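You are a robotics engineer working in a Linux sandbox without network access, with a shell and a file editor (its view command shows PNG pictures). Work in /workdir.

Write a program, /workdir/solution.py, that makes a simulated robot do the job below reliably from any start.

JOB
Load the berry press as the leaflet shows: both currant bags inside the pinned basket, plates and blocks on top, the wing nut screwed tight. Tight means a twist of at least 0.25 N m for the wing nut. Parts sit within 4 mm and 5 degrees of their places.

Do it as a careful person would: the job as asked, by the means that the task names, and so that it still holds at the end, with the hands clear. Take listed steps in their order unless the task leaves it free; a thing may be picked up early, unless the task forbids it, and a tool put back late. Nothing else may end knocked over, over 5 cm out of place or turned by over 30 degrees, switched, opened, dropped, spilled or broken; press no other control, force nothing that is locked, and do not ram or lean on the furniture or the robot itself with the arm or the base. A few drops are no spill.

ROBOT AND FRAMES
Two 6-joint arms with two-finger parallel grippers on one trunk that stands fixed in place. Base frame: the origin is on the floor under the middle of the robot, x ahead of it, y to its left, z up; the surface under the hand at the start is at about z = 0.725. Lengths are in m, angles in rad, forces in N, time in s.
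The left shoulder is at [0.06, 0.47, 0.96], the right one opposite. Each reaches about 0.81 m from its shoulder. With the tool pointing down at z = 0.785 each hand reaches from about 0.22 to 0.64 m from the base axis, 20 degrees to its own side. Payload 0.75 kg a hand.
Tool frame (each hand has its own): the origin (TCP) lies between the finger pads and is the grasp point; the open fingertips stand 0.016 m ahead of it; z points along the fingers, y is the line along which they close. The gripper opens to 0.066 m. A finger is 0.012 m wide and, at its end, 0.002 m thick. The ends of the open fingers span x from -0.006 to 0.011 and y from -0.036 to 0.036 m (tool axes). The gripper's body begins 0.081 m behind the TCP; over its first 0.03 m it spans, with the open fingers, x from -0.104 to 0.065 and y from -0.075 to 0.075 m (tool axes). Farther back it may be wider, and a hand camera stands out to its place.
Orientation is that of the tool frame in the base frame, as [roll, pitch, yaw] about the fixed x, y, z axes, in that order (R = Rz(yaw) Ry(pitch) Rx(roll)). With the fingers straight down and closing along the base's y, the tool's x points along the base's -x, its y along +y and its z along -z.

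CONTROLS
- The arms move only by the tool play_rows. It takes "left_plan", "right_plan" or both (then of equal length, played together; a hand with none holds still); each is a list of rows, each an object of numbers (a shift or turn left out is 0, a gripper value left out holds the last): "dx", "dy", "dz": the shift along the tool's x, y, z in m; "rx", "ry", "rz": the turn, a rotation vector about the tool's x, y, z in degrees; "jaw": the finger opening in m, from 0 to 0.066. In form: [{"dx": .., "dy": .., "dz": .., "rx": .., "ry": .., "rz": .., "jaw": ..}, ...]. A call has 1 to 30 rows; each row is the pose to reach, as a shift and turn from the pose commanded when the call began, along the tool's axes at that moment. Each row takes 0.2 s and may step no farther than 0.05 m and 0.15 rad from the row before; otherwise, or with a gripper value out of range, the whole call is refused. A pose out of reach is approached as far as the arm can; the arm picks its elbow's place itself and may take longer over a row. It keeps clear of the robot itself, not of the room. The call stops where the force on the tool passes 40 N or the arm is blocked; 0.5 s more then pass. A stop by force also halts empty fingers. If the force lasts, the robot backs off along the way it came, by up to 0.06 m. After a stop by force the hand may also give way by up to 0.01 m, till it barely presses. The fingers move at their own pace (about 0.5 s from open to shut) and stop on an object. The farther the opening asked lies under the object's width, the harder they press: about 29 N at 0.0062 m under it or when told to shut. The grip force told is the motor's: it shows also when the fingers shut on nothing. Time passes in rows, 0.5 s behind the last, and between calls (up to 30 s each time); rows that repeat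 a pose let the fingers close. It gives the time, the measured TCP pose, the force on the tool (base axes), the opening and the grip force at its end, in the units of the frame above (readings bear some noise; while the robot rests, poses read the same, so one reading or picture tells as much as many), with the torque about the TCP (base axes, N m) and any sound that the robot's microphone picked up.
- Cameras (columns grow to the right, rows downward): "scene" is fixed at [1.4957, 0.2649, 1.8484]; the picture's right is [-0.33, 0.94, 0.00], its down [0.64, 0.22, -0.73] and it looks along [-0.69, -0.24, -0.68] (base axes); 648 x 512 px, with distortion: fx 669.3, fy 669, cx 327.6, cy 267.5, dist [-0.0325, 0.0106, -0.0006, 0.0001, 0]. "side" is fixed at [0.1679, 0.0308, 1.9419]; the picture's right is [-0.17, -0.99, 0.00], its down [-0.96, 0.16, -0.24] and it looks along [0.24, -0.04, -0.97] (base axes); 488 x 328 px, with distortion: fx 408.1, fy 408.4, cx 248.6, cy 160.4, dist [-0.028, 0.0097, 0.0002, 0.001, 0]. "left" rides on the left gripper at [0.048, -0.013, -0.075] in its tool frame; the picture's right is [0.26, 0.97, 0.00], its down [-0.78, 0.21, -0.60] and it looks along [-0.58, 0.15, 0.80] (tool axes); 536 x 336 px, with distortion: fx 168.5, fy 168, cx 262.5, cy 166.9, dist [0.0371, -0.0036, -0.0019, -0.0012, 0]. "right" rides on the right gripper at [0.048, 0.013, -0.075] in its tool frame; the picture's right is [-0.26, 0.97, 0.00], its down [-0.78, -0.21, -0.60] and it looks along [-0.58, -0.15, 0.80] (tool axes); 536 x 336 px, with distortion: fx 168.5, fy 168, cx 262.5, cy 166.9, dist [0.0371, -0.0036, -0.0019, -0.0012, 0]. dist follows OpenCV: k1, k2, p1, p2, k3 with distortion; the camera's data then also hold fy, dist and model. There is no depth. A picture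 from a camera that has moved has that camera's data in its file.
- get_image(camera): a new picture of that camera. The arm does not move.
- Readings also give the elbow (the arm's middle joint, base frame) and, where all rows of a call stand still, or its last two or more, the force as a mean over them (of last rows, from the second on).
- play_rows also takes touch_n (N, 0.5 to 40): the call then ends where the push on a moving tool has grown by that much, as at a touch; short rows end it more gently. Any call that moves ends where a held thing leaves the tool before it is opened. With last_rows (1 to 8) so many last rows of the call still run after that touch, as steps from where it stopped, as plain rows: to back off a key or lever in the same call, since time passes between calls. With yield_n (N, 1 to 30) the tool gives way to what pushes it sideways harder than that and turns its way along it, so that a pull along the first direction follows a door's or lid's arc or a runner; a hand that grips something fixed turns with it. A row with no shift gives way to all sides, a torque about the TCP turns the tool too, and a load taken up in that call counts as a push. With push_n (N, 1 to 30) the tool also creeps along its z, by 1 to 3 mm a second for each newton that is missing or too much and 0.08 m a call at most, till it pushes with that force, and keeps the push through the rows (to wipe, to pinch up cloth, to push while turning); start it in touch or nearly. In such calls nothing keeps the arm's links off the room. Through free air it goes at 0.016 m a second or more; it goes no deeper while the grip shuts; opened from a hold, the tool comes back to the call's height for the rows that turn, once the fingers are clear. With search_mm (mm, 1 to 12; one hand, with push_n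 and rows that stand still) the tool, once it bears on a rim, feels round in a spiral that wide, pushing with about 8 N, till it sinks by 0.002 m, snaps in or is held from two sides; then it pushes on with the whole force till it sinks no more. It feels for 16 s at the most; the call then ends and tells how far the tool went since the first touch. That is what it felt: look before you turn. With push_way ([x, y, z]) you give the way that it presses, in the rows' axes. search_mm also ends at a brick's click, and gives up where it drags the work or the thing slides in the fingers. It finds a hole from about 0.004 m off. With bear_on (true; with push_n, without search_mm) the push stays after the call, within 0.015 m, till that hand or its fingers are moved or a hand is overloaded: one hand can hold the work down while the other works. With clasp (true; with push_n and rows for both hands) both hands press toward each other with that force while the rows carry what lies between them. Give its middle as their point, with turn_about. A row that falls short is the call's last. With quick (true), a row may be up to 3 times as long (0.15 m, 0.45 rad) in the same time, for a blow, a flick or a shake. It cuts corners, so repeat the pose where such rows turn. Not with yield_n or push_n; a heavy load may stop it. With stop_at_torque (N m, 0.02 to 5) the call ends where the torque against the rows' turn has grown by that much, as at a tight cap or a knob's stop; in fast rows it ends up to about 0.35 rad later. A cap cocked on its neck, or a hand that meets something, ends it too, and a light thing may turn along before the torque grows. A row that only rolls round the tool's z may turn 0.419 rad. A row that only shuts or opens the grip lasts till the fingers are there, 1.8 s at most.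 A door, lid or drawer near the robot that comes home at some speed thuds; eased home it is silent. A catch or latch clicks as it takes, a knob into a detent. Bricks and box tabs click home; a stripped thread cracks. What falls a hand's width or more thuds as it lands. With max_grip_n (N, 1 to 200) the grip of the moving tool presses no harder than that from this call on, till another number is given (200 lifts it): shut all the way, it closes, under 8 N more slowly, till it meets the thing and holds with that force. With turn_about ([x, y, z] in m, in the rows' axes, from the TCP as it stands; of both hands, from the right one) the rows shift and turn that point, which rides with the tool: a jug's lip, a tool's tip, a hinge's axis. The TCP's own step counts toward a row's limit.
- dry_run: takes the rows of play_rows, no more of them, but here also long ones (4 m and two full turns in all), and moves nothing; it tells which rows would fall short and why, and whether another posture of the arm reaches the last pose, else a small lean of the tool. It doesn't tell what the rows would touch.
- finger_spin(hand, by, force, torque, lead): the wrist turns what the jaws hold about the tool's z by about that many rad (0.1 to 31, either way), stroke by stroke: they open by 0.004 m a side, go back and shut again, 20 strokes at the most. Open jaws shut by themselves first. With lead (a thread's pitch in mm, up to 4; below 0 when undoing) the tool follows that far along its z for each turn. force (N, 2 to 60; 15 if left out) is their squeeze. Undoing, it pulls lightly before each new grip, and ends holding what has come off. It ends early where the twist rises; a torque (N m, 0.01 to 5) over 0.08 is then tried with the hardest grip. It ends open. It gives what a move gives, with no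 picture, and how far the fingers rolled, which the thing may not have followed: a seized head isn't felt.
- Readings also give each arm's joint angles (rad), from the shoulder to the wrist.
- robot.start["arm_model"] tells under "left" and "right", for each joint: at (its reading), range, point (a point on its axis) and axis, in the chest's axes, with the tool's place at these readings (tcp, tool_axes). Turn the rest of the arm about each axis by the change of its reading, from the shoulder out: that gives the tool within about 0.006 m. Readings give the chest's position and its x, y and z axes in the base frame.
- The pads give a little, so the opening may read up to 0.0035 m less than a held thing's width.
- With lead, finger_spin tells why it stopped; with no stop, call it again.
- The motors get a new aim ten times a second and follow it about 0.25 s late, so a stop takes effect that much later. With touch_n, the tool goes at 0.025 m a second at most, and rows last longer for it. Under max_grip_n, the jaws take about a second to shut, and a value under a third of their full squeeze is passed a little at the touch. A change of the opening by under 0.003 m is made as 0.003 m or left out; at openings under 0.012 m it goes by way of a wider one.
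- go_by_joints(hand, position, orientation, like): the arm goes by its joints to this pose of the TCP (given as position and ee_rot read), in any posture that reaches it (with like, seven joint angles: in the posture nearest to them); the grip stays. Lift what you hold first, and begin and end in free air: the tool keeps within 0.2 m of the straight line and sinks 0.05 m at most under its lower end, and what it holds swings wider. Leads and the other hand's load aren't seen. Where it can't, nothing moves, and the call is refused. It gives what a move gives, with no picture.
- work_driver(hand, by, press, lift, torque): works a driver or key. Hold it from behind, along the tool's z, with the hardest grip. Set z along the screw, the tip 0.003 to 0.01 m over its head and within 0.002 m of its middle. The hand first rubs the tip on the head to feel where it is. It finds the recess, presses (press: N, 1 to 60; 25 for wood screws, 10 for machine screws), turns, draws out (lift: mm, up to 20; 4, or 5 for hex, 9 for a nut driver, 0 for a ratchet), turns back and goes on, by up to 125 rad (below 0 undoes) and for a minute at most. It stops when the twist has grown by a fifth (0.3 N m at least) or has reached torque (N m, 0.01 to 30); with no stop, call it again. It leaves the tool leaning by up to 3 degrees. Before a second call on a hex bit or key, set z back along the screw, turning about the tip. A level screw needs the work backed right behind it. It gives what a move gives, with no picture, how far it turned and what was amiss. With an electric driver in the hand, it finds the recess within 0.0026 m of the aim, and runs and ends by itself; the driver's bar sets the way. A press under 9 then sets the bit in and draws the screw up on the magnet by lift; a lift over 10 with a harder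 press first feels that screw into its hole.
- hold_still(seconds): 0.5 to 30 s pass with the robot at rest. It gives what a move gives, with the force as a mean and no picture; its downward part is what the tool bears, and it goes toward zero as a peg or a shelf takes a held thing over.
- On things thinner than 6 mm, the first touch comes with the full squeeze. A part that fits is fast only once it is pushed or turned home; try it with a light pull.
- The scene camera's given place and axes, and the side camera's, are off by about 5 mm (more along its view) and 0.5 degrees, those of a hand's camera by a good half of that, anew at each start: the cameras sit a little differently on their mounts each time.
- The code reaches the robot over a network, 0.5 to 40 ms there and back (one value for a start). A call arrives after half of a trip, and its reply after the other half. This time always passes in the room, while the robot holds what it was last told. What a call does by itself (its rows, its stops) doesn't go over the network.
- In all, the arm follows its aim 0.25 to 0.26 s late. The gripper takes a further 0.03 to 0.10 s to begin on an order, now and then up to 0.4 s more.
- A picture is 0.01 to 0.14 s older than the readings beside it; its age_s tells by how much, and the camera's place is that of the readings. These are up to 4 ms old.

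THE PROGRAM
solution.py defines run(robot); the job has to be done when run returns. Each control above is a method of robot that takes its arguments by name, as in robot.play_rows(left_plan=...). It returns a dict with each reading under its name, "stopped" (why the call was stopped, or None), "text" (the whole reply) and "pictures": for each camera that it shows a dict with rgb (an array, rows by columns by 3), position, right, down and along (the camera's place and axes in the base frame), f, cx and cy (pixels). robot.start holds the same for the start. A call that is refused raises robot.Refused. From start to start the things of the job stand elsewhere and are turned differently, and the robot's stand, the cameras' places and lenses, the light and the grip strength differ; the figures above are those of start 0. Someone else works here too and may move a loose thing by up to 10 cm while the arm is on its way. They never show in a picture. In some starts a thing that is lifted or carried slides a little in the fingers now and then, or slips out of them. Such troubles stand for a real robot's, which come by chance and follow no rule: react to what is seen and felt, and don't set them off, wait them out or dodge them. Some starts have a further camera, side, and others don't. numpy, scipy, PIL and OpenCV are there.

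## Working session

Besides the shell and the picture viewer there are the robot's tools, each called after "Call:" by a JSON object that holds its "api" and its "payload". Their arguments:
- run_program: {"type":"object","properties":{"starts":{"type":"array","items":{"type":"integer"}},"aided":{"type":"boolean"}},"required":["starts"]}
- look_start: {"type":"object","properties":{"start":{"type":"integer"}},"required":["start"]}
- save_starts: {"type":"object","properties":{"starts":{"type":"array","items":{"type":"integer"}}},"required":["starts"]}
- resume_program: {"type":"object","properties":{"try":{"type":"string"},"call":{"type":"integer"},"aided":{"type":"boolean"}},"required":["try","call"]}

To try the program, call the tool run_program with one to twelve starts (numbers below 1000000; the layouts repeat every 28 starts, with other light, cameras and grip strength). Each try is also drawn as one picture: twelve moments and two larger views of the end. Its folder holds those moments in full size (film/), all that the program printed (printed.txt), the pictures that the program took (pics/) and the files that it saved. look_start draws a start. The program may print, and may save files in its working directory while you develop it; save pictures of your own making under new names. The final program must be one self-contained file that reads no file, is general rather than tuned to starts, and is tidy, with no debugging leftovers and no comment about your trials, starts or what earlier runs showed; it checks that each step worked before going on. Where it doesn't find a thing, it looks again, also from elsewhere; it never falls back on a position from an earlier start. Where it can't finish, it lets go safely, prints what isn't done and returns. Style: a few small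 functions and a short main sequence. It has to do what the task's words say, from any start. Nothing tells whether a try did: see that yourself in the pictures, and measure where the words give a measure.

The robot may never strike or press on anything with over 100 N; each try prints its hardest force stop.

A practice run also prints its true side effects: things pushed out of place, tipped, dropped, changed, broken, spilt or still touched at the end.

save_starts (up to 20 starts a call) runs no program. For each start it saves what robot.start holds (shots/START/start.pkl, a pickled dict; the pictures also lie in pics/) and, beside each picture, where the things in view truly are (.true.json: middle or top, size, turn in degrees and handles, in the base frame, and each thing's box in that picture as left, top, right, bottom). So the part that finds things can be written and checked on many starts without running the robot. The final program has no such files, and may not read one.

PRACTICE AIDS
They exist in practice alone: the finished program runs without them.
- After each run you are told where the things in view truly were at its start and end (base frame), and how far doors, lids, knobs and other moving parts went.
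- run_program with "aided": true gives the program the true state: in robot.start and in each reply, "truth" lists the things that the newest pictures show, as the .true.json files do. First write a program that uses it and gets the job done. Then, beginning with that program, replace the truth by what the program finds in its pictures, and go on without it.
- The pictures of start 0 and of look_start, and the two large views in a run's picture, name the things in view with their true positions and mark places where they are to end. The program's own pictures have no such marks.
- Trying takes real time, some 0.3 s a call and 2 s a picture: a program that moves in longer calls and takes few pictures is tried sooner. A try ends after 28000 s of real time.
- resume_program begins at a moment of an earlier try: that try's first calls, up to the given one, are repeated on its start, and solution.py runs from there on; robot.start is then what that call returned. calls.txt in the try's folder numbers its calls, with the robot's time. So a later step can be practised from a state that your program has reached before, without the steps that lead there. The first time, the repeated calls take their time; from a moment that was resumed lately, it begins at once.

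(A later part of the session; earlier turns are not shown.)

```bash
cd /workdir; cat src/d_*.py src/e_*.py
```

```text
# ---------------------------------------------------------------- where things are

COUNTS = dict(press=1, leaflet=1, black=1, green=1, bag=2, holder=1, plate=2, block=2, nut=1, pin=2)
WOBBLE = spread(1.5, .4)
ON_TABLE = spread((20, 20, .3), (.2, .2, 15))
GOOD_FIT = dict(press=.42, leaflet=.35, black=.4, green=.4, bag=.45, holder=.5, plate=.45, block=.5, nut=.45, pin=.4)
# Changes of pose that leave a thing looking much the same, to be tried in stages.
STAVES = [[turn(z=k * 15.2 * DEG) for k in range(-2, 3)]]
LOOKALIKES = dict(press=[[turn(z=a * DEG) for a in angles] for angles in (range(0, 180, 12), range(0, 360, 60))],
                  black=STAVES, green=STAVES, pin=[[np.eye(4), shift(z=.102) @ turn(x=np.pi)]])


def resting(kind):
    """How a thing rests on the table, with its middle over the origin."""
    mesh = SHAPES[kind]
    T = turn(x=90 * DEG * (kind == "pin")) @ pose(-mesh.middle)
    return shift(z=-min(apply(T, mesh.cloud)[:, 2].min(), T[2, 3])) @ T


Hint = namedtuple("Hint", "weight kind spot")
Find = namedtuple("Find", "score gain kind T whole")


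class Thing:
    def __init__(self, kind, slot):
        self.kind, self.mesh, self.slot = kind, SHAPES[kind], slot
        self.T = None
        self.fit, self.clear, self.seatings, self.mishaps = None, False, 0, []
        self.loose = kind != "leaflet"

    @property
    def middle(self):
        return apply(self.T, self.mesh.middle[None])[0]

    def slop(self, view):
        """The covariance of what flaws of the model and of the picture do to one fit."""
        way = self.middle - view.T[:3, 3]
        L = lever(self.T[:3, 3], self.middle)
        shifts = (way @ way) * (np.outer(way, way) * (.002 / self.mesh.bulk) ** 2 + np.eye(3) * .001 ** 2)
        doubt = block_diag(shifts, np.eye(3) * (.4 * DEG + norm(way) * .002 / self.mesh.bulk) ** 2)
        return L @ doubt @ L.T * dict(bag=6, leaflet=400).get(self.kind, 1)


class World:
    """The poses of all things and the errors of the arms' readings, in one Kalman filter."""

    def __init__(self, robot, arms):
        self.robot, self.arms = robot, arms
        kinds = [kind for kind, count in COUNTS.items() for _ in range(count)]
        self.things = [Thing(kind, slice(24 + 6 * k, 30 + 6 * k)) for k, kind in enumerate(kinds)]
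        self.P = np.eye(24 + 6 * len(kinds))
        self.hints, self.placed, self.extent = [], {}, None
        for k, arm in enumerate(arms):
            arm.slot, arm.seen = slice(12 * k, 12 * k + 12), arm.read
            # The joints' offsets nearly cancel at the tool, in the middle of its workspace.
            S = arm.sway(shift(.5, .2 * arm.side, TABLE + .1) @ DOWN)[:3, :6] / (3 * MM)
            self.P[arm.slot, arm.slot] = block_diag(inv(np.eye(6) / (3 * DEG) ** 2 + S.T @ S), np.diag(WOBBLE ** 2))

    def known(self, *kinds):
        return [t for t in self.things if t.T is not None and (not kinds or t.kind in kinds)]

    def missing(self):
        return [t for t in self.things if t.T is None]

    def loosen(self, node, T, scatter, frame=None):
        """Adds doubt about a pose: scatter holds in the axes and about the origin of frame."""
        frame = pose(T[:3, 3]) if frame is None else frame
        L = lever(T[:3, 3], frame[:3, 3]) @ np.kron(np.eye(2), frame[:3, :3]) * scatter
        self.P[node.slot, node.slot] += L @ L.T

    def put(self, thing, T, scatter, frame=None):
        thing.T = T
        self.P[thing.slot] = self.P[:, thing.slot] = 0
        self.loosen(thing, T, scatter, frame)

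    def doubt(self, arm):
        """The covariance of the tool's pose."""
        S = arm.sway(arm.read)
        return S @ self.P[arm.slot, arm.slot] @ S.T

    def bodies(self, arm, things):
        return [(t.mesh, t.T) for t in things] + finger_bodies(arm.true, arm.width)

    def predict(self, arm):
        """Takes the arm's way since its last picture into account."""
        way = gap(arm.read, arm.seen)
        far = min(norm(way[:3]) / .25 + norm(way[3:]) / 1.5, 1.5)
        kept, wobble, A = .96 * np.exp(-far), slice(arm.slot.start + 6, arm.slot.stop), np.eye(len(self.P))
        arm.errors[6:] *= kept
        A[wobble] *= kept
        if arm.load:
            A[arm.load.slot, arm.load.slot] = np.kron(np.eye(2), rot(way[3:]))
        self.P = A @ self.P @ A.T
        self.P[wobble, wobble] += np.diag(WOBBLE ** 2) * (1 - kept ** 2)
        if arm.load:
            arm.load.T = arm.true @ arm.in_hand
        for thing in self.known():
            self.loosen(thing, thing.T, spread((.3, .3, .03), (.03, .03, .3)))
        arm.seen = arm.read
        return far

    def correct(self, arm, view, things, step):
        arm.errors += step[arm.slot]
        view.T = arm.true @ arm.mount
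        if arm.load:
            arm.load.T = arm.true @ arm.in_hand
        for thing in things:
            thing.T = nudge(thing.T, step[thing.slot])
        if arm.load:
            arm.in_hand = inv(arm.true) @ arm.load.T

    def update(self, arm, view, coarse=False, slid=False):
        """Lays the known things' edges on the picture, and notes how well each one fits."""
        things, prior = self.known(), inv(self.P)
        view.T = arm.true @ arm.mount
        total, S = np.zeros(len(prior)), arm.sway(arm.read)
        if coarse:
            render, doubt = Render(view, self.bodies(arm, things)), self.doubt(arm)
            fixed = [k for k, t in enumerate(things) if t is not arm.load]
            step = render.search(fixed, np.sqrt(np.diag(doubt)) + spread(1.5, .2), arm.true[:3, 3], 700)
            total[arm.slot] = -self.P[arm.slot, arm.slot] @ S.T @ np.linalg.solve(doubt, step)
            if slid:
                step = render.search([things.index(arm.load)], spread(2.5, 4), arm.true[:3, 3])
                total[arm.load.slot] = lever(arm.load.T[:3, 3], arm.true[:3, 3]) @ step
            self.correct(arm, view, things, total)
        for reach, blurs in ROUNDS:
            render = Render(view, self.bodies(arm, things))
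            edges = {t: render.edges(k) for k, t in enumerate(things)}
            edges = {t: e.scan(reach) for t, e in edges.items() if len(e.uv) >= LEAST_EDGES}
            for blur in blurs:
                H, b, shares = prior.copy(), -prior @ total, {}
                for thing, edge in edges.items():
                    A = np.zeros((6, len(b)))
                    A[:, thing.slot] = np.eye(6)
                    if thing is not arm.load:
                        A[:, arm.slot] = -lever(thing.T[:3, 3], arm.read[:3, 3]) @ S
                    part, pull, shares[thing] = edge.pull(thing.T, blur)
                    K = A.T @ inv(np.eye(6) + part @ thing.slop(view)) * (slid or thing is not arm.load)
                    H += K @ part @ A
                    b += K @ pull
                step = np.linalg.solve(H, b)
                total += step
                self.correct(arm, view, things, step)
        self.P = inv(H)
        for k, thing in enumerate(things):
            thing.fit = shares[thing] * render.likeness(k) ** .5 if thing in shares else None
            thing.clear = thing in shares and render.shown(k) > .7 and near(view, thing.middle)

    def look(self, arm, anew=()):
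        """Takes a picture, brings everything up to date with it, and looks anew for what does not fit."""
        view, far, load = arm.picture(), self.predict(arm), arm.load
        small = load is not None and load.kind == "pin"
        slid = load is not None and (arm.imprint is None or shifted(view, *arm.imprint, slack=small))
        if slid:
            self.loosen(load, load.T, spread((1.5, .6, 1.5), (1.2, 3.5, 1.5)) / (1 + small), arm.true @ pose(PAD))
        self.update(arm, view, far > .25 or slid, slid)
        if slid:
            render = Render(view, self.bodies(arm, [load]))
            mask = render.material[render.face] == MATERIALS.index("brass") if small else render.body[render.face] == 0
            arm.imprint = view.relief(), cv2.dilate(mask.astype("f4"), np.ones((5, 5))) * render.free
        doubtful = {t: (t.T, t.middle) for t in self.known()
                    if t.loose and t is not arm.load and (t in anew or t.clear and t.fit < .85 * GOOD_FIT[t.kind])}
        for thing in doubtful:
            thing.T = None
        self.discover(arm, view, [(thing.kind, [T]) for thing, (T, _) in doubtful.items()])
        for thing, (T, spot) in doubtful.items():
            if thing.T is None and (thing.fit or 0) > .7 * GOOD_FIT[thing.kind] and not self.taken(spot):
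                thing.T = T
            elif thing.T is None:
                self.hints.append(Hint(2, thing.kind, spot))
        return view

    def taken(self, spot):
        """Whether a known thing is at this spot or covers it."""
        ways = [apply(t.T, t.mesh.cloud) - spot for t in self.known() if t.kind != "leaflet"]
        return (any(norm((spot - t.middle)[:2]) < .02 for t in self.known())
                or any(((norm(way[:, :2], axis=1) < .003) & (way[:, 2] > .01)).sum() for way in ways))

    def identify(self, arm, view, kind, guesses):
        """The best fit of a thing of this kind, starting from some guesses of its pose."""
        mesh, others = SHAPES[kind], self.bodies(arm, self.known())
        lean = np.sqrt(np.diag(self.doubt(arm))[3:5].max()) / DEG

        def attempt(start):
            part = view.window(apply(start, mesh.middle[None])[0], mesh.radius)
            scatter = np.maximum(settled(kind, start)[1] / 2, spread((0, 0, 1 + 2 * lean), (lean, lean, 12)))
            T, score = fit(part, mesh, start, scatter, others)
            render = Render(part, [(mesh, T)] + others)
            whole = render.shown(0) > (.15 if kind == "leaflet" else .7)
            return Find(score, render.gain(0), kind, T, whole)

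        best = max(map(attempt, guesses), key=attrgetter("score"), default=Find(0, 0, kind, None, False))
        for changes in LOOKALIKES.get(kind, ()) if best.score > .15 else ():
            best = max((attempt(best.T @ change) for change in changes), key=attrgetter("score"))
        return best

    def unexplained(self, arm, view):
        """The tint, against the table's, of what no known thing covers; and what the fingers leave free."""
        render = Render(view, self.bodies(arm, self.known()))
        mask = render.free & (cv2.dilate((render.face > 0).astype("u1"), np.ones((3, 3))) == 0)
        return (view.tint - tint((1, 1, 1))) * mask[..., None], render.free

    def candidates(self, arm, view, kind):
        """Groups of poses at which the view may show a thing of this kind that is not known yet."""
        if kind == "leaflet":
            bodies = self.bodies(arm, self.known())
            behind = [flat(p.T[0, 3] + .2, p.T[1, 3], 0) for p in self.known("press")]
            return [[nudge(T, Render(view, [(SHAPES[kind], T)] + bodies).search(
                [0], spread((40, 60, 0), (0, 0, 7)), T[:3, 3], 1000))] for T in behind if near(view, T[:3, 3])]
        contrast, free = self.unexplained(arm, view)
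        return ([matches(view, contrast, kind, spot) for spot in spots(view, contrast, free, kind)]
                + [propped(view, t.T) for t in self.known("holder") if kind == "pin" and near(view, t.middle)])

    def discover(self, arm, view, leads=()):
        """Searches a view for things whose place is not known. What explains most of a spot gets it."""
        kinds = [kind for kind in COUNTS if any(t.kind == kind for t in self.missing())]
        leads = [*leads] + [(kind, guesses) for kind in kinds for guesses in self.candidates(arm, view, kind)]
        finds = [self.identify(arm, view, *lead) for lead in leads]
        claimed, count = [], len(self.known())
        for find in sorted(finds, key=lambda find: -find.gain * find.score):
            wanted = [t for t in self.missing() if t.kind == find.kind]
            if find.score < .6 * GOOD_FIT[find.kind] or not wanted:
                continue
            spot = apply(find.T, SHAPES[find.kind].middle[None])[0]
            if self.taken(spot) or any(norm(spot - other) < .03 for other in claimed):
                continue
            claimed.append(spot)
            if find.whole and find.score > GOOD_FIT[find.kind]:
                self.put(wanted[0], *settled(find.kind, find.T))
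            else:
                self.hints.append(Hint(find.score / GOOD_FIT[find.kind], find.kind, spot))
        if len(self.known()) > count:
            self.update(arm, view)


def shifted(view, relief, mask, slack):
    """Whether the edges of an earlier picture fit better away from where they were, by more than slack pixels."""
    now = np.pad(view.relief(), 12)
    match = cv2.matchTemplate(now, relief * mask, cv2.TM_CCORR) / np.sqrt(cv2.matchTemplate(now ** 2, mask, cv2.TM_CCORR) + .01)
    return match[12 - slack:13 + slack, 12 - slack:13 + slack].max() < .88 * match.max()


def near(view, point):
    """Whether the view looks down on a point steeply enough to tell what lies there."""
    way = point - view.T[:3, 3]
    return norm(way[:2]) < -way[2]


def spots(view, contrast, free, kind):
    """Places, with table round them, whose colour suggests a thing of this kind."""
    mesh, cell = SHAPES[kind], .005
    grid = table_grid(cell, apply(resting(kind), mesh.middle[None])[0, 2])
    colour, plain = np.array(COLOURS[MATERIALS[mesh.material[0]]]), (contrast ** 2).sum(2)
    miss = [((contrast + tint((1, 1, 1)) - painted(colour, np.array(up))) ** 2).sum(2) for up in (0, 1)]
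    alike = (np.minimum(*miss) < np.minimum(plain, .1)).astype("f4")
    blur = .45 * mesh.bulk / cell
    blobs = cv2.GaussianBlur(pick(alike, view.project(grid))[..., 0], (0, 0), blur)
    peaks = (blobs == cv2.dilate(blobs, np.ones((2 * int(2 * blur) + 1,) * 2))) & (blobs > .15)
    a, found = np.arange(0, 360, 15) * DEG, []
    for spot in grid[peaks][np.argsort(-blobs[peaks])]:
        ring = view.project(spot + min(mesh.radius + .01, .12) * np.c_[np.cos(a), np.sin(a), 0 * a])
        shown = lookup(free, ring)
        if near(view, spot) and shown.mean() > .4 and (lookup(plain, ring)[shown] < .1).mean() > (.5 * (kind != "press")):
            found.append(spot)
    return found[:4]


def matches(view, contrast, kind, spot):
    """The three poses of a thing near a spot whose colours best explain the picture."""
    mesh, rest, found = SHAPES[kind], resting(kind), []
    part = view.window(spot, mesh.radius)
    left, top = (view.K - part.K)[:2, 2].round().astype(int)
    seen = contrast[top:, left:][:part.valid.shape[0], :part.valid.shape[1]]
    slack = int(min(seen.shape[:2]) * .2) + 1
    seen = cv2.copyMakeBorder(seen, *[slack] * 4, cv2.BORDER_CONSTANT, value=0)
    for yaw in np.arange(0, dict(press=15, block=180, holder=180, nut=180).get(kind, 360), 15) * DEG:
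        T = flat(*spot[:2], yaw) @ rest
        middle = apply(T, mesh.middle[None])[0]
        render = Render(part, [(mesh, T)])
        drawn = (render.colour - render.colour[0])[render.face]
        _, best, _, where = cv2.minMaxLoc(2 * cv2.matchTemplate(seen, drawn, cv2.TM_CCORR) - (drawn ** 2).sum())
        ray = part.T[:3, :3] @ inv(part.K) @ np.r_[part.project(middle[None])[0] + where - slack, 1]
        found.append((best, pose(part.T[:3, 3] + ray * (middle[2] - part.T[2, 3]) / ray[2] - middle) @ T))
    return [T for best, T in sorted(found, key=lambda match: -match[0])[:3] if best > 0]


def propped(view, holder):
    """Poses of a pin that leans on the holder's edge and has its head where the picture is yellowest."""
    poses = np.array([holder @ turn(z=side * 90 * DEG) @ shift(along * MM, out * MM) @ turn(x=25 * DEG)
                      for side, (out, width) in enumerate(((47, 45), (67, 25)) * 2) for along in range(-width, width + 1, 4)])
    yellow = pick(view.tint, view.project(apply(poses, SHAPES["pin"].middle[None])))[:, 0] @ [0, -1, 1]
    return [poses[k] for k in np.argsort(-yellow)[:3] if yellow[k] > .3]


def settled(kind, T):
    """The pose of rest on the table that is nearest to T, and the doubt about it. A propped pin stays as it is."""
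    if kind == "pin" and T[2, 2] > .5:
        return T, spread((20, 20, 2), 15)
    rest, middle = resting(kind), apply(T, SHAPES[kind].middle[None])[0]
    R = T[:3, :3] @ rest[:3, :3].T
    return flat(*middle[:2], np.arctan2(R[1, 0] - R[0, 1], R[0, 0] + R[1, 1])) @ rest, ON_TABLE


# ---------------------------------------------------------------- arms

def eased(rows):
    """Shares of a way that takes about that many rows at full pace, and begins and ends gently."""
    t = np.linspace(0, 1, int(1.5 * rows) + 3)[1:]
    return np.sin(t * np.pi / 2) ** 2


def straight(start, end, pace=0.03):
    step = gap(end, start)
    return [nudge(start, step * t) for t in eased(max(norm(step[:3]) / pace, norm(step[3:]) / 0.1))]


def wiggle(T, reach):
    """Poses that spiral out from T, sideways and in heading, and back again."""
    t = np.linspace(0, 1, 28)[1:]
    size, a = reach * np.minimum(1, 4 * np.minimum(t, 1 - t)), 6 * np.pi * t
    return [nudge(T, step) for step in np.c_[np.cos(a), np.sin(a), 0 * a, 0 * a, 0 * a, .6 * np.sin(a * 2 / 3)]
            * size[:, None] * spread(1, 1)] if reach else []


class Arm:
    """One arm: kinematics, and moves that make up for the friction in its joints."""

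    LOWEST = np.array([-2.0, -0.3, 0.33, -2.2, 0.25, -2.95])
    HIGHEST = np.array([2.0, 2.2, 2.5, 2.2, 2.1, 2.95])
    LAG = np.array([[-.13, .25, -.8, -.2, -.2, -.2], [.13, 2.65, .05, .2, .2, .2]]) * DEG
    LAG_RANGE = np.array([.15, .6, .6, .2, .3, .2]) * DEG

    def __init__(self, robot, name):
        model = robot.start["arm_model"][name]
        shoulder, elbow, wrist = np.array(model["point"])[[1, 3, 5]]
        self.robot, self.name = robot, name
        self.side = np.sign(shoulder[1])
        self.shoulder = shoulder + robot.start["chest position"]
        self.upper, self.fore, self.hand = norm([elbow - shoulder, wrist - elbow, model["tcp"] - wrist], axis=1)
        self.lag = self.LAG.copy()
        self.jaw = OPEN
        self.errors = np.zeros(12)  # Offsets of the six joints, and a nudge of the tool for all else.
        self.mounts, self.mount, self.grey = [], None, np.full(3, 140, "f4")
        self.load = self.in_hand = self.imprint = None
        self.note(robot.start)
        self.sent = self.read

    @property
    def true(self):
        """Where the tool really is, as far as the pictures tell."""
        return self.reached(self.joints(self.read))

    def picture(self):
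        """Takes a picture. The first few also serve to find out how the camera sits on the hand."""
        view = View(self.robot.get_image(camera=self.name)["pictures"][self.name], self.grey)
        self.grey = view.grey
        if len(self.mounts) < 7:
            self.mounts.append(camera_mount(copy(view), self.read, self.width))
            self.mount = nudge(self.mounts[0], np.median([gap(m, self.mounts[0]) for m in self.mounts], 0))
        return view

    def joints(self, T):
        """Azimuth, lift, elbow bend, forearm roll, wrist pitch and spin for tool poses."""
        a, b = self.upper, self.fore
        wrist = T[..., :3, 3] - self.hand * T[..., :3, 2] - self.shoulder
        far = norm(wrist, axis=-1)
        azimuth = np.arctan2(wrist[..., 1], wrist[..., 0])
        bend = np.arccos(((far ** 2 - a * a - b * b) / (2 * a * b)).clip(-1, 1))
        lift = np.arcsin(wrist[..., 2] / far) + np.arctan2(b * np.sin(bend), a + b * np.cos(bend))
        forearm = Rotation.from_euler("ZY", np.stack([azimuth, bend - lift], -1)).inv().as_matrix()
        G = forearm @ T[..., :3, :3] @ rot((0, -np.pi / 2, 0))
        return np.stack([azimuth, lift, bend, np.arctan2(G[..., 1, 0], -G[..., 2, 0]),
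                         np.arccos(G[..., 0, 0].clip(-1, 1)), np.arctan2(G[..., 0, 1], G[..., 0, 2])], -1)

    def tool(self, q):
        azimuth = rot((0, 0, q[0]))
        forearm = azimuth @ rot((0, q[2] - q[1], 0))
        R = forearm @ Rotation.from_euler("XYX", q[3:]).as_matrix() @ rot((0, np.pi / 2, 0))
        elbow = self.shoulder + self.upper * azimuth @ [np.cos(q[1]), 0, np.sin(q[1])]
        return pose(elbow + self.fore * forearm[:, 0] + self.hand * R[:, 2], R)

    def reached(self, readings):
        return nudge(self.tool(readings + self.errors[:6]), self.errors[6:])

    def readings(self, T):
        """What the joints read with the tool at these true poses, or as near to them as it reaches."""
        q = self.joints(self.within_reach(nudge(T, -self.errors[6:]))) - self.errors[:6]
        q[..., 4] = np.minimum(q[..., 4], self.HIGHEST[4] + .03)
        return q

    def sway(self, T):
        """How each of the errors nudges the tool at a pose."""
        q = self.joints(T)
        return np.c_[np.transpose([gap(self.tool(q + 1e-5 * e), self.tool(q)) / 1e-5 for e in np.eye(6)]), np.eye(6)]

    def within_reach(self, T):
        """Draws poses in toward the shoulder where the elbow would be nearly straight."""
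        wrist = T[..., :3, 3] - self.hand * T[..., :3, 2] - self.shoulder
        longest = (self.upper + self.fore) * np.cos(self.LOWEST[2] / 2)
        share = np.sqrt(longest ** 2 - wrist[..., 2:] ** 2) / norm(wrist[..., :2], axis=-1, keepdims=True)
        T = T.copy()
        T[..., :2, 3] -= wrist[..., :2] * (1 - share).clip(0)
        return T

    def forearm(self, T):
        """Points along the underside of the forearm for tool poses."""
        azimuth, lift, bend = np.moveaxis(self.joints(T)[..., None, :3], -1, 0)
        way = np.stack([np.cos(bend - lift) * np.cos(azimuth), np.cos(bend - lift) * np.sin(azimuth), np.sin(lift - bend)], -1)
        return apply(T, np.array([[0, 0, -self.hand]])) - way * np.linspace(.04, .2, 7)[:, None] - [0, 0, .04]

    def margin(self, T):
        """How far (rad) the joints stay from their limits with the tool at these true poses."""
        q = self.joints(T) - self.errors[:6]
        return np.minimum(q - self.LOWEST, self.HIGHEST - q).min(-1)

    def note(self, reply):
        rotation = Rotation.from_euler("xyz", reply[self.name + "_ee_rot"]).as_matrix()
        self.read = pose(reply[self.name + "_position"], rotation)
        self.width = reply[self.name + "_width"]
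        self.reply = reply

    def jump(self, T):
        """Goes to a pose by the joints, which also makes the commanded pose known."""
        angles = Rotation.from_matrix(T[:3, :3]).as_euler("xyz")
        self.note(self.robot.go_by_joints(hand=self.name, position=T[:3, 3].tolist(), orientation=angles.tolist()))
        self.sent = T

    def play(self, aims, **guard):
        """Commands these poses one after the other, in rows short enough for the robot."""
        poses = [self.sent]
        for aim in aims:
            last, step = poses[-1], gap(aim, poses[-1])
            count = int(max(norm(step[:3]) / 0.048, norm(step[3:]) / 0.145)) + 1
            poses += [nudge(last, step * (k + 1) / count) for k in range(count)]
        for first in range(1, len(poses), 30):
            steps = [gap(inv(self.sent) @ T, np.eye(4)) / spread(1000, 1) for T in poses[first:first + 30]]
            rows = [dict(zip(("dx", "dy", "dz", "rx", "ry", "rz"), step.tolist()), jaw=self.jaw) for step in steps]
            self.note(self.robot.play_rows(**{self.name + "_plan": rows}, **guard))
            self.sent = poses[first + len(rows) - 1]
            if self.reply["stopped"] or norm(gap(self.sent, self.read)[:3]) > .08:
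                reason = self.reply["stopped"] or "it fell short"
                self.jump(self.read)
                raise Trouble(f"the {self.name} arm was stopped: {reason}")

    def follow(self, path, free=True, **guard):
        """Leads the tool through poses. Each joint is commanded ahead by its lag for the way that it moves.

        The shoulder's lag grows with the reach. In free air, what is left of the error corrects the lags.
        """
        at, aim, way, aims = self.joints(self.read), self.joints(self.sent), np.full(6, -1), []
        for q, T in zip(self.readings(np.array(path)), path):
            moves, lag = np.abs(q - at) > 0.05 * DEG, self.lag.copy()
            lag[:, 1] *= .4 + 1.2 * norm((T[:3, 3] - self.shoulder)[:2])
            way = np.where(moves, q > at, way)
            aim = np.where(moves, q + lag[way, range(6)], aim)
            at = np.where(moves, q, at)
            aims.append(self.tool(aim))
        self.play(aims + aims[-1:], **guard)
        if free:
            moved = np.flatnonzero(way >= 0)
            self.lag[way[moved], moved] += 0.3 * (at - self.joints(self.read))[moved]
            self.lag = self.lag.clip(self.LAG - self.LAG_RANGE, self.LAG + self.LAG_RANGE)

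    def line(self, goal, pace=0.02, free=True):
        self.follow(straight(self.true, goal, pace), free)

    def grip(self, opening):
        self.jaw = float(np.clip(opening, 0, OPEN))
        self.play([self.sent] * 3)
```

```bash
cd /workdir; cat src/f_*.py src/g_*.py
```

```text
# ---------------------------------------------------------------- ways through the room

# Boxes round the hand in the tool frame: hand camera, rail, camera bracket, wrist.
HAND = Mesh.cover(MM * np.concatenate([box(28, 71, -30, 30, -92, -55), box(-41, 41, -79, 79, -116, -65),
                                       box(-119, -30, -27, 27, -142, -85), box(-45, 45, -41, 41, -240, -110)]), .012)
FINGER_SKIN = Mesh.cover(FINGERS[1].quads, .005)


def hand_points(opening):
    finger = FINGER_SKIN + [0, opening / 2, 0]
    return np.concatenate([HAND, finger, finger * [1, -1, 1]])


class Terrain:
    """The height of what stands on and round the table, seen from above."""

    CELL, CORNER = .0015, np.array([0, -.75])

    def __init__(self, world, without=()):
        self.heights, self.widened = np.full((700, 1000), TABLE - .003, "f4"), {}
        self.heights[:int(.18 / self.CELL)] = .835  # The robot's platform.
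        self.heights[:, int(1.42 / self.CELL):] = 2  # The wall on the left.
        for thing in world.known():
            if thing not in without:
                points = apply(thing.T, thing.mesh.skin)
                np.maximum.at(self.heights, self.cells(points), points[:, 2].astype("f4"))

    def cells(self, points):
        index = ((points[..., :2] - self.CORNER) / self.CELL).astype(int)
        return index[..., 0].clip(0, 699), index[..., 1].clip(0, 999)

    def room(self, points, margin):
        """How far sets of points stay above everything within a margin round them."""
        if margin not in self.widened:
            disk = cv2.getStructuringElement(cv2.MORPH_ELLIPSE, (2 * round(margin / self.CELL) + 1,) * 2)
            self.widened[margin] = cv2.dilate(self.heights, disk)
        return (points[..., 2] - self.widened[margin][self.cells(points)]).min(-1)


def route(world, arm, goal):
    """Tool poses that lead to the goal: straight up, across no higher than need be, and straight down."""
    start, terrain = arm.true, Terrain(world, [arm.load])
    points = [hand_points(arm.jaw), hand_points(arm.width)] + ([apply(arm.in_hand, arm.load.mesh.cloud)] if arm.load else [])
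    a, b = arm.readings(np.array([start, goal]))
    shares = np.r_[0, eased(max(np.abs(b - a).max() / .11, norm((goal - start)[:3, 3]) / .035))]
    across, k = np.array([arm.reached(a + (b - a) * t) for t in shares]), np.arange(len(shares))
    for _ in range(3):
        room = np.minimum(terrain.room(apply(across, np.concatenate(points)), .025) - .028,
                          terrain.room(arm.forearm(across), .04))
        need = np.minimum(-room, TABLE + .36 - across[:, 2, 3])
        across[:, 2, 3] += (need - .002 * (k - k[:, None]) ** 2).max(1).clip(0)
        across = np.array([arm.reached(q) for q in arm.readings(across)])
    return straight(start, across[0]) + list(across[1:]) + straight(across[-1], goal)


def travel(world, arm, goal):
    for other in world.arms:
        if other is not arm and norm((other.true - home(other))[:3, 3]) > .05:
            other.follow(route(world, other, home(other)))
    arm.follow(route(world, arm, goal))


def home(arm):
    return shift(.28, .44 * arm.side, TABLE + .3) @ DOWN


def strain(arm, tools):
    """A cost for the arm's posture at tool poses; infinite out of reach."""
    margin = arm.margin(tools)
    return np.where(margin > .03, (1 - margin / .3).clip(0) ** 2, np.inf)


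def view_of(world, point, distance, arms=None, yaw=0.0):
    """Takes the best placed arm to where its camera looks down on a point, turned by about yaw, and looks."""
    angles = DEG * np.array(list(product(range(-90, 91, 30), range(-40, 21, 10), range(-30, 31, 15))))
    tools = np.tile(np.eye(4), (len(angles), 1, 1))
    tools[:, :3, :3] = Rotation.from_euler("ZYX", angles + [yaw, 0, 0]).as_matrix()
    tools = pose(point) @ tools @ DOWN @ shift(x=-.01, z=-distance)
    costs = (angles ** 2 * [.3, 3, 3]).sum(1) + (.03 - Terrain(world).room(apply(tools, hand_points(OPEN)), .025)).clip(0) * 1e3
    arms = arms or world.arms
    costs = np.array([costs + strain(arm, tools) for arm in arms])
    which, k = np.unravel_index(costs.argmin(), costs.shape)
    if costs[which, k] > 10:
        return view_of(world, point, distance + .04, arms, yaw) if distance < .35 else None
    arms[which].jaw = OPEN
    travel(world, arms[which], tools[k])
    return arms[which]


# ---------------------------------------------------------------- grasps

# tool is a pose in the thing's frame. Rough grasps serve only to shift a thing on the table.
Grasp = namedtuple("Grasp", "tool width cost rough")
Option = namedtuple("Option", "cost arm grasp where spare")
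Move = namedtuple("Move", "cost thing arm grasp spare where seat")
NO_MOVE, RELAY_COST = Move(np.inf, *[None] * 6), 1.5


def grasps(width, contacts, leans=range(-45, 46, 5), skews=(0,), rough=False):
    """Contacts are x, y, z (mm), the turn of the closing line from the thing's y (degrees), and a cost."""
    return [Grasp(pose(np.array(point) * MM) @ turn(z=(yaw + flip) * DEG) @ DOWN @ turn(y=lean * DEG)
                  @ turn(x=skew * DEG) @ pose(-PAD), width * MM, cost + (skew / 12) ** 2, rough or skew != 0)
            for *point, yaw, cost in contacts for flip in (0, 180) for lean in leans for skew in skews]


def on_arc(radius, height, angles, cost):
    return [(-radius * np.sin(a * DEG), radius * np.cos(a * DEG), height, a, (a / cost) ** 2) for a in angles]


SKEWED = dict(leans=range(-40, 41, 20), skews=(-24, -16, -8, 8, 16, 24))
HALF_GRASPS = grasps(8, on_arc(61, 86, np.arange(-3, 4) * 15.2, 35))
GRASPS = dict(
    bag=grasps(43, [(x, 31 - x * x / 220, 55, -x / 2, (x / 20) ** 2) for x in range(-24, 25, 6)])
    + grasps(43, [(0, 31, 52, 0, 0)], **SKEWED),
    black=HALF_GRASPS,
    green=HALF_GRASPS,
    plate=grasps(14, [(x, 29, 22, 0, (x / 30) ** 2) for x in range(-30, 31, 6)])
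    + grasps(18, [(0, 29, 32.5, 90, 1)], rough=True) + grasps(14, [(0, 29, 25, 0, 0)], **SKEWED),
    block=grasps(22, [(0, y, 17, 90, (y / 30) ** 2) for y in range(-30, 31, 6)])
    + grasps(22, [(0, 0, 17, 90, 0)], **SKEWED),
    nut=grasps(31, [(0, 0, 25, a, (a / 60) ** 2) for a in (-30, -15, 0, 15, 30)])
    + grasps(31, [(0, 0, 27, 0, 0)], **SKEWED),
    pin=grasps(16, [(0, 0, 52, 90, 0)], [0, -15, -30, -45, -49, -53, -57, -61, -65])
    + grasps(16, [(0, 0, 51, 90, 0)], [*range(-130, -49, 10), *range(50, 131, 10)], range(-18, 19, 6), True)
    + grasps(6, [(0, 0, z, 90, 1) for z in (22, 32)], [*range(-120, -59, 15), *range(60, 121, 15)], rough=True))
# A long part should not stick out of the camera's picture.
GRASPS["block"] = [g._replace(cost=g.cost + (max(inv(g.tool)[0, 3] - .012, 0) / .012) ** 2) for g in GRASPS["block"]]
SPARE, TIGHT_SPARE = 16 * MM, 5 * MM


def posture_cost(arm, tools):
    return strain(arm, tools) + .5 * (np.arccos(-tools[..., 2, 2].clip(-1, 1)) / (40 * DEG)) ** 2


def crowding(terrain, arm, tools, opening):
    """A cost for how near the arm comes to things on its way down to tool poses."""
    points = apply(tools, hand_points(opening))
    return np.select([terrain.room(arm.forearm(tools), .035) < 0]
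                     + [terrain.room(points, margin * MM) < least * MM for margin, least in ((1.5, 0), (3, 1), (4.5, 2), (7.5, 3))],
                     [np.inf, np.inf, 1.5, .6, .2], 0)


def distrust(thing, tools):
    """A cost for grasps that are like those which went wrong with this thing."""
    return sum(np.exp(-((tools - tool) ** 2 * [4, 4, 4, 4000]).sum((1, 2))) for tool in thing.mishaps)


def options(world, thing, poses, taking, usable=None):
    """The ways to take a thing from these poses, or to seat it at them; the cheapest first."""
    terrain, found = Terrain(world, [thing]), []
    usable = [g for g in usable or GRASPS[thing.kind] if taking or not g.rough]
    for width, group in groupby(usable, attrgetter("width")):
        group = list(group)
        holds = np.array([g.tool for g in group])
        for T, arm, spare in product(poses, world.arms, (SPARE, SPARE / 2) if taking else (TIGHT_SPARE,)):
            tools = T @ holds
            costs = posture_cost(arm, tools) + strain(arm, shift(z=.04) @ tools) + .8 * (spare == SPARE / 2)
            costs += taking * distrust(thing, holds)
            within = np.flatnonzero(costs < np.inf)
            costs[within] += crowding(terrain, arm, tools[within], width + spare)
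            found += [Option(cost + g.cost / 2, arm, g, T, spare) for cost, g in zip(costs, group) if cost < np.inf]
    return sorted(found, key=attrgetter("cost"))


def free_spots(world, thing, keep_out):
    """Poses of rest on the table with room all round."""
    others = np.concatenate([keep_out] + [apply(t.T, t.mesh.cloud)[:, :2] for t in world.known() if t is not thing])
    tree, rest, grid = cKDTree(others), resting(thing.kind), table_grid(.03)[..., :2].reshape(-1, 2)
    poses = np.array([flat(*spot, yaw * DEG) @ rest for spot in grid[tree.query(grid)[0] > .03] for yaw in range(0, 360, 20)])
    points = apply(poses, thing.mesh.cloud[::len(thing.mesh.cloud) // 80])[..., :2]
    low, high = world.extent
    inside = ((points > low) & (points < high)).all((1, 2))
    return poses[inside][tree.query(points[inside], distance_upper_bound=.02)[0].min(1) > .02]


def stopover(world, thing, picks, places=(), keep_out=np.empty((0, 2))):
    """The best move to a free spot of the table from which one of the places can be served."""
    legs = [varied(ends, resting(thing.kind)) for ends in ((picks, places) if places else (picks,))]
    spots, terrain = free_spots(world, thing, keep_out), Terrain(world, [thing])
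    if not all(legs) or not len(spots):
        return NO_MOVE
    costs = [np.array([o.cost + posture_cost(o.arm, spots @ o.grasp.tool) for o in ends]) for ends in legs]
    total = sum(c.min(0) for c in costs) + 3 * norm(spots[:, :2, 3] - thing.T[:2, 3], axis=1)
    moves = [NO_MOVE]
    for k in np.argsort(total)[:200]:
        ends = [ends[c[:, k].argmin()] for ends, c in zip(legs, costs)]
        extra = sum(crowding(terrain, o.arm, spots[k] @ o.grasp.tool, o.grasp.width + SPARE) for o in ends)
        moves.append(Move(total[k] + extra, thing, ends[0].arm, ends[0].grasp, ends[0].spare, spots[k], None))
    return min(moves, key=attrgetter("cost"))


def varied(found, rest):
    """The best few options of each arm that keep the hand over the table for a thing at rest, each grasp once."""
    best = {(o.arm, id(o.grasp)): o for o in found[::-1]}.values()
    ranked = sorted((o for o in best if apply(rest @ o.grasp.tool, HAND)[:, 2].min() > 0), key=attrgetter("cost"))
    return [o for arm in {o.arm for o in ranked} for o in [o for o in ranked if o.arm is arm][:10]]


def plan(world, thing, seats):
    """The best next move of a thing toward one of the seats, each given as a function that tells its pose."""
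    poses = [seat() for seat in seats]
    picks, places = options(world, thing, [thing.T], True), options(world, thing, poses, False)
    if not picks or not places:
        return NO_MOVE
    taking, seat_of = {(o.arm, id(o.grasp)): o for o in picks[::-1]}, dict(zip(map(id, poses), seats))
    moves = [NO_MOVE] + [Move(pick.cost + o.cost, thing, o.arm, o.grasp, pick.spare, o.where, seat_of[id(o.where)])
                         for o in places if (pick := taking.get((o.arm, id(o.grasp))))]
    if min(move.cost for move in moves) > picks[0].cost + places[0].cost + RELAY_COST:
        move = stopover(world, thing, picks, places)
        moves.append(move._replace(cost=move.cost + RELAY_COST))
    return min(moves, key=attrgetter("cost"))
```

```bash
cd /workdir; cat src/h_*.py
```

```text
# ---------------------------------------------------------------- finding and carrying

SURVEY = ((.47, .03), (.27, .06), (.27, .38), (.42, .36), (.56, .38), (.7, .4), (.64, .14))
# The way into a seat, in mm: heights over the seat and distances kept from the spindle. The points in the air
# tell how well to hit them; at those inside the part may catch; trim is how well it should stand in the end.
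Way = namedtuple("Way", "over inside trim")
HALF_IN = ((62, 0), (40, 0), (16, 2), (-3, 2), (-2, -1))
WAYS_IN = dict(bag=Way(((90, 14, 6), (28, 3, 3), (13, 1, 1.5)), ((-2, 0),), 2),
               black=Way(((108, 3, 5), (82, 0, 1.5)), HALF_IN, np.inf),
               green=Way(((110, 5, 4), (82, 0, 1.5)), HALF_IN, np.inf),
               pin=Way(((62, 0, 3), (46, 0, 1.2)), ((33, 0), (18, 0), (-3, 0)), np.inf),
               plate=Way(((62, 12, 5), (43, 2, 3), (33, 0, 1.2)), ((21, 0), (9, 0), (-4, 0)), 1.2),
               block=Way(((38, 10, 5), (21, 1, 3), (11, 0, 1.2)), ((-3, 0),), 1),
               nut=Way(((28, 0, 3), (12, 0, 1)), ((-3, 0),), np.inf))
ONTO_TABLE = Way(((30, 0, 9), (10, 0, 6)), ((-2, 0),), np.inf)


def look_at(world, point, distance, arms=None, anew=(), yaw=0.0):
    arm = view_of(world, np.array(point), distance, arms, yaw)
    if arm:
        world.look(arm, anew)


def survey(world):
    for arm in world.arms:
        arm.jump(home(arm))
    for arm, (x, y) in product(world.arms, SURVEY):
        look_at(world, (x, y * arm.side, TABLE), .3, [arm])
    search(world)
    points = np.concatenate([apply(t.T, t.mesh.cloud)[:, :2] for t in world.known() if t.loose])
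    world.extent = points.min(0), points.max(0)


def search(world):
    """Looks about until all places are known: first where something is suspected, then all over the table."""
    spots, seen = [(x + more, y + more, TABLE) for more in (0, .06) for y in (.1, .3, .5, -.1, -.3, -.5)
                   for x in (.25, .37, .49, .61, .73)], []
    while wanted := {t.kind for t in world.missing() if t.loose}:
        hints = [hint for hint in world.hints if hint.kind in wanted and not world.taken(hint.spot)
                 and all(norm(hint.spot - spot) > .03 for spot in seen)]
        if hints and len(seen) < 15:
            seen.append(max(hints, key=attrgetter("weight")).spot)
            look_at(world, seen[-1], .2)
        elif spots:
            look_at(world, spots.pop(0), .25, yaw=.6 * (-1) ** len(spots))
        else:
            raise Failure("not found: " + ", ".join(sorted(wanted)))
    world.hints.clear()


def inspect(world, thing):
    """Looks at a thing from near by, and makes sure of its pose."""
    look_at(world, thing.middle, .11 + thing.mesh.radius, anew=[thing])
    search(world)


def take(world, move):
    arm, thing, grasp = move.arm, move.thing, move.grasp
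    arm.jaw = min(grasp.width + move.spare, OPEN)
    start = thing.T
    thing.mishaps.append(grasp.tool)  # Until the move has come to a good end.
    travel(world, arm, shift(z=.05) @ start @ grasp.tool)
    for height in (.018, 0):
        world.look(arm)
        if thing.T is None or norm(gap(thing.T, start)[:3]) > .012 or thing.loose and (thing.fit or 0) < .55 * GOOD_FIT[thing.kind]:
            raise Trouble(f"the {thing.kind} is not where it was")
        arm.line(shift(z=height) @ thing.T @ grasp.tool, free=height > 0)
    if norm(gap(arm.true, thing.T @ grasp.tool)[:3]) > .006:
        raise Trouble(f"the fingers did not get round the {thing.kind}")
    arm.grip(0)
    if not -.007 < arm.width - grasp.width < .005 + .007 * grasp.rough:
        raise Trouble(f"the {thing.kind} is not well between the fingers")
    arm.load, arm.in_hand, arm.imprint, thing.loose = thing, inv(arm.true) @ thing.T, None, True


def lower(world, arm, goal, way):
    """Leads the load down to its goal, watching it, and wiggles it where it catches. Tells whether it got down."""
    mesh, press = arm.load.mesh, world.known("press")[0]

    def tool(height, out):
        away = (apply(goal(), mesh.middle[None])[0] - press.T[:3, 3]) * [1, 1, 0]
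        return pose(away / (norm(away) + 1e-9) * out * MM) @ shift(z=height * MM) @ goal() @ inv(arm.in_hand)

    def miss(*point):
        return (apply(arm.true @ arm.in_hand, mesh.foot) - apply(tool(*point) @ arm.in_hand, mesh.foot)) / MM

    def steer(height, out, tolerance):
        for attempt in range(5):
            if norm(miss(height, out) * [1, 1, .3 * (height > 0)], axis=1).max() < tolerance * (1 + attempt / 4):
                break
            arm.line(tool(height, out), .012, free=height > 0)
            world.look(arm)

    travel(world, arm, tool(*way.over[0][:2]))
    world.look(arm)
    for point in way.over:
        steer(*point)
    for height, out in way.inside:
        for reach in (0, 1.5, 2.5, 3.5)[:3 + (height > 0)]:
            arm.follow(straight(arm.true, tool(height, out), .01) + wiggle(tool(height, out), reach), free=False)
            world.look(arm)
            if miss(max(height, 0), out)[:, 2].max() < 4 + (height > 0):
                break
        else:
            return miss(0, 0)[:, 2].mean() < 6
    steer(-1, 0, way.trim)
    return True


def let_go(world, arm):
    """Opens the fingers as far as there is room, and draws the hand up."""
    thing, terrain = arm.load, Terrain(world, [arm.load])
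    arm.load = None
    openings = [o for o in arm.width + MM * np.array([22, 17, 13, 10]) if terrain.room(apply(arm.true, hand_points(o)), .002) > 0]
    arm.grip(max(openings + [arm.width + .008, .014]))
    if thing:
        world.loosen(thing, thing.T, spread(1.5, 2))
    arm.line(shift(z=.05) @ arm.true, free=False)


def carry(world, move):
    """Takes a thing and sets it down, in its seat or on the table."""
    take(world, move)
    move.arm.line(shift(z=.03) @ move.arm.true)
    world.look(move.arm)
    goal, way = (move.seat, WAYS_IN[move.thing.kind]) if move.seat else (lambda: move.where, ONTO_TABLE)
    if not lower(world, move.arm, goal, way):
        raise Trouble(f"the {move.thing.kind} does not go down into its place")
    move.thing.loose = move.seat is None
    move.thing.mishaps.pop()
    let_go(world, move.arm)
    world.look(move.arm)


def recover(world):
    """After trouble: sets a load that is still held down on the table, and clears the hands."""
    for arm in world.arms:
        thing = arm.load
        if thing and arm.width < .002:
            world.hints.append(Hint(2, thing.kind, np.r_[thing.middle[:2], TABLE]))
            thing.T = arm.load = None
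        elif thing:
            held = Option(0, arm, Grasp(inv(arm.in_hand), arm.width, 0, True), None, TIGHT_SPARE)
            spot = stopover(world, thing, [held]).where
            if spot is not None:
                lower(world, arm, lambda: spot, ONTO_TABLE)
        if arm.true[2, 3] < TABLE + .25:
            let_go(world, arm)
        arm.load = None
```

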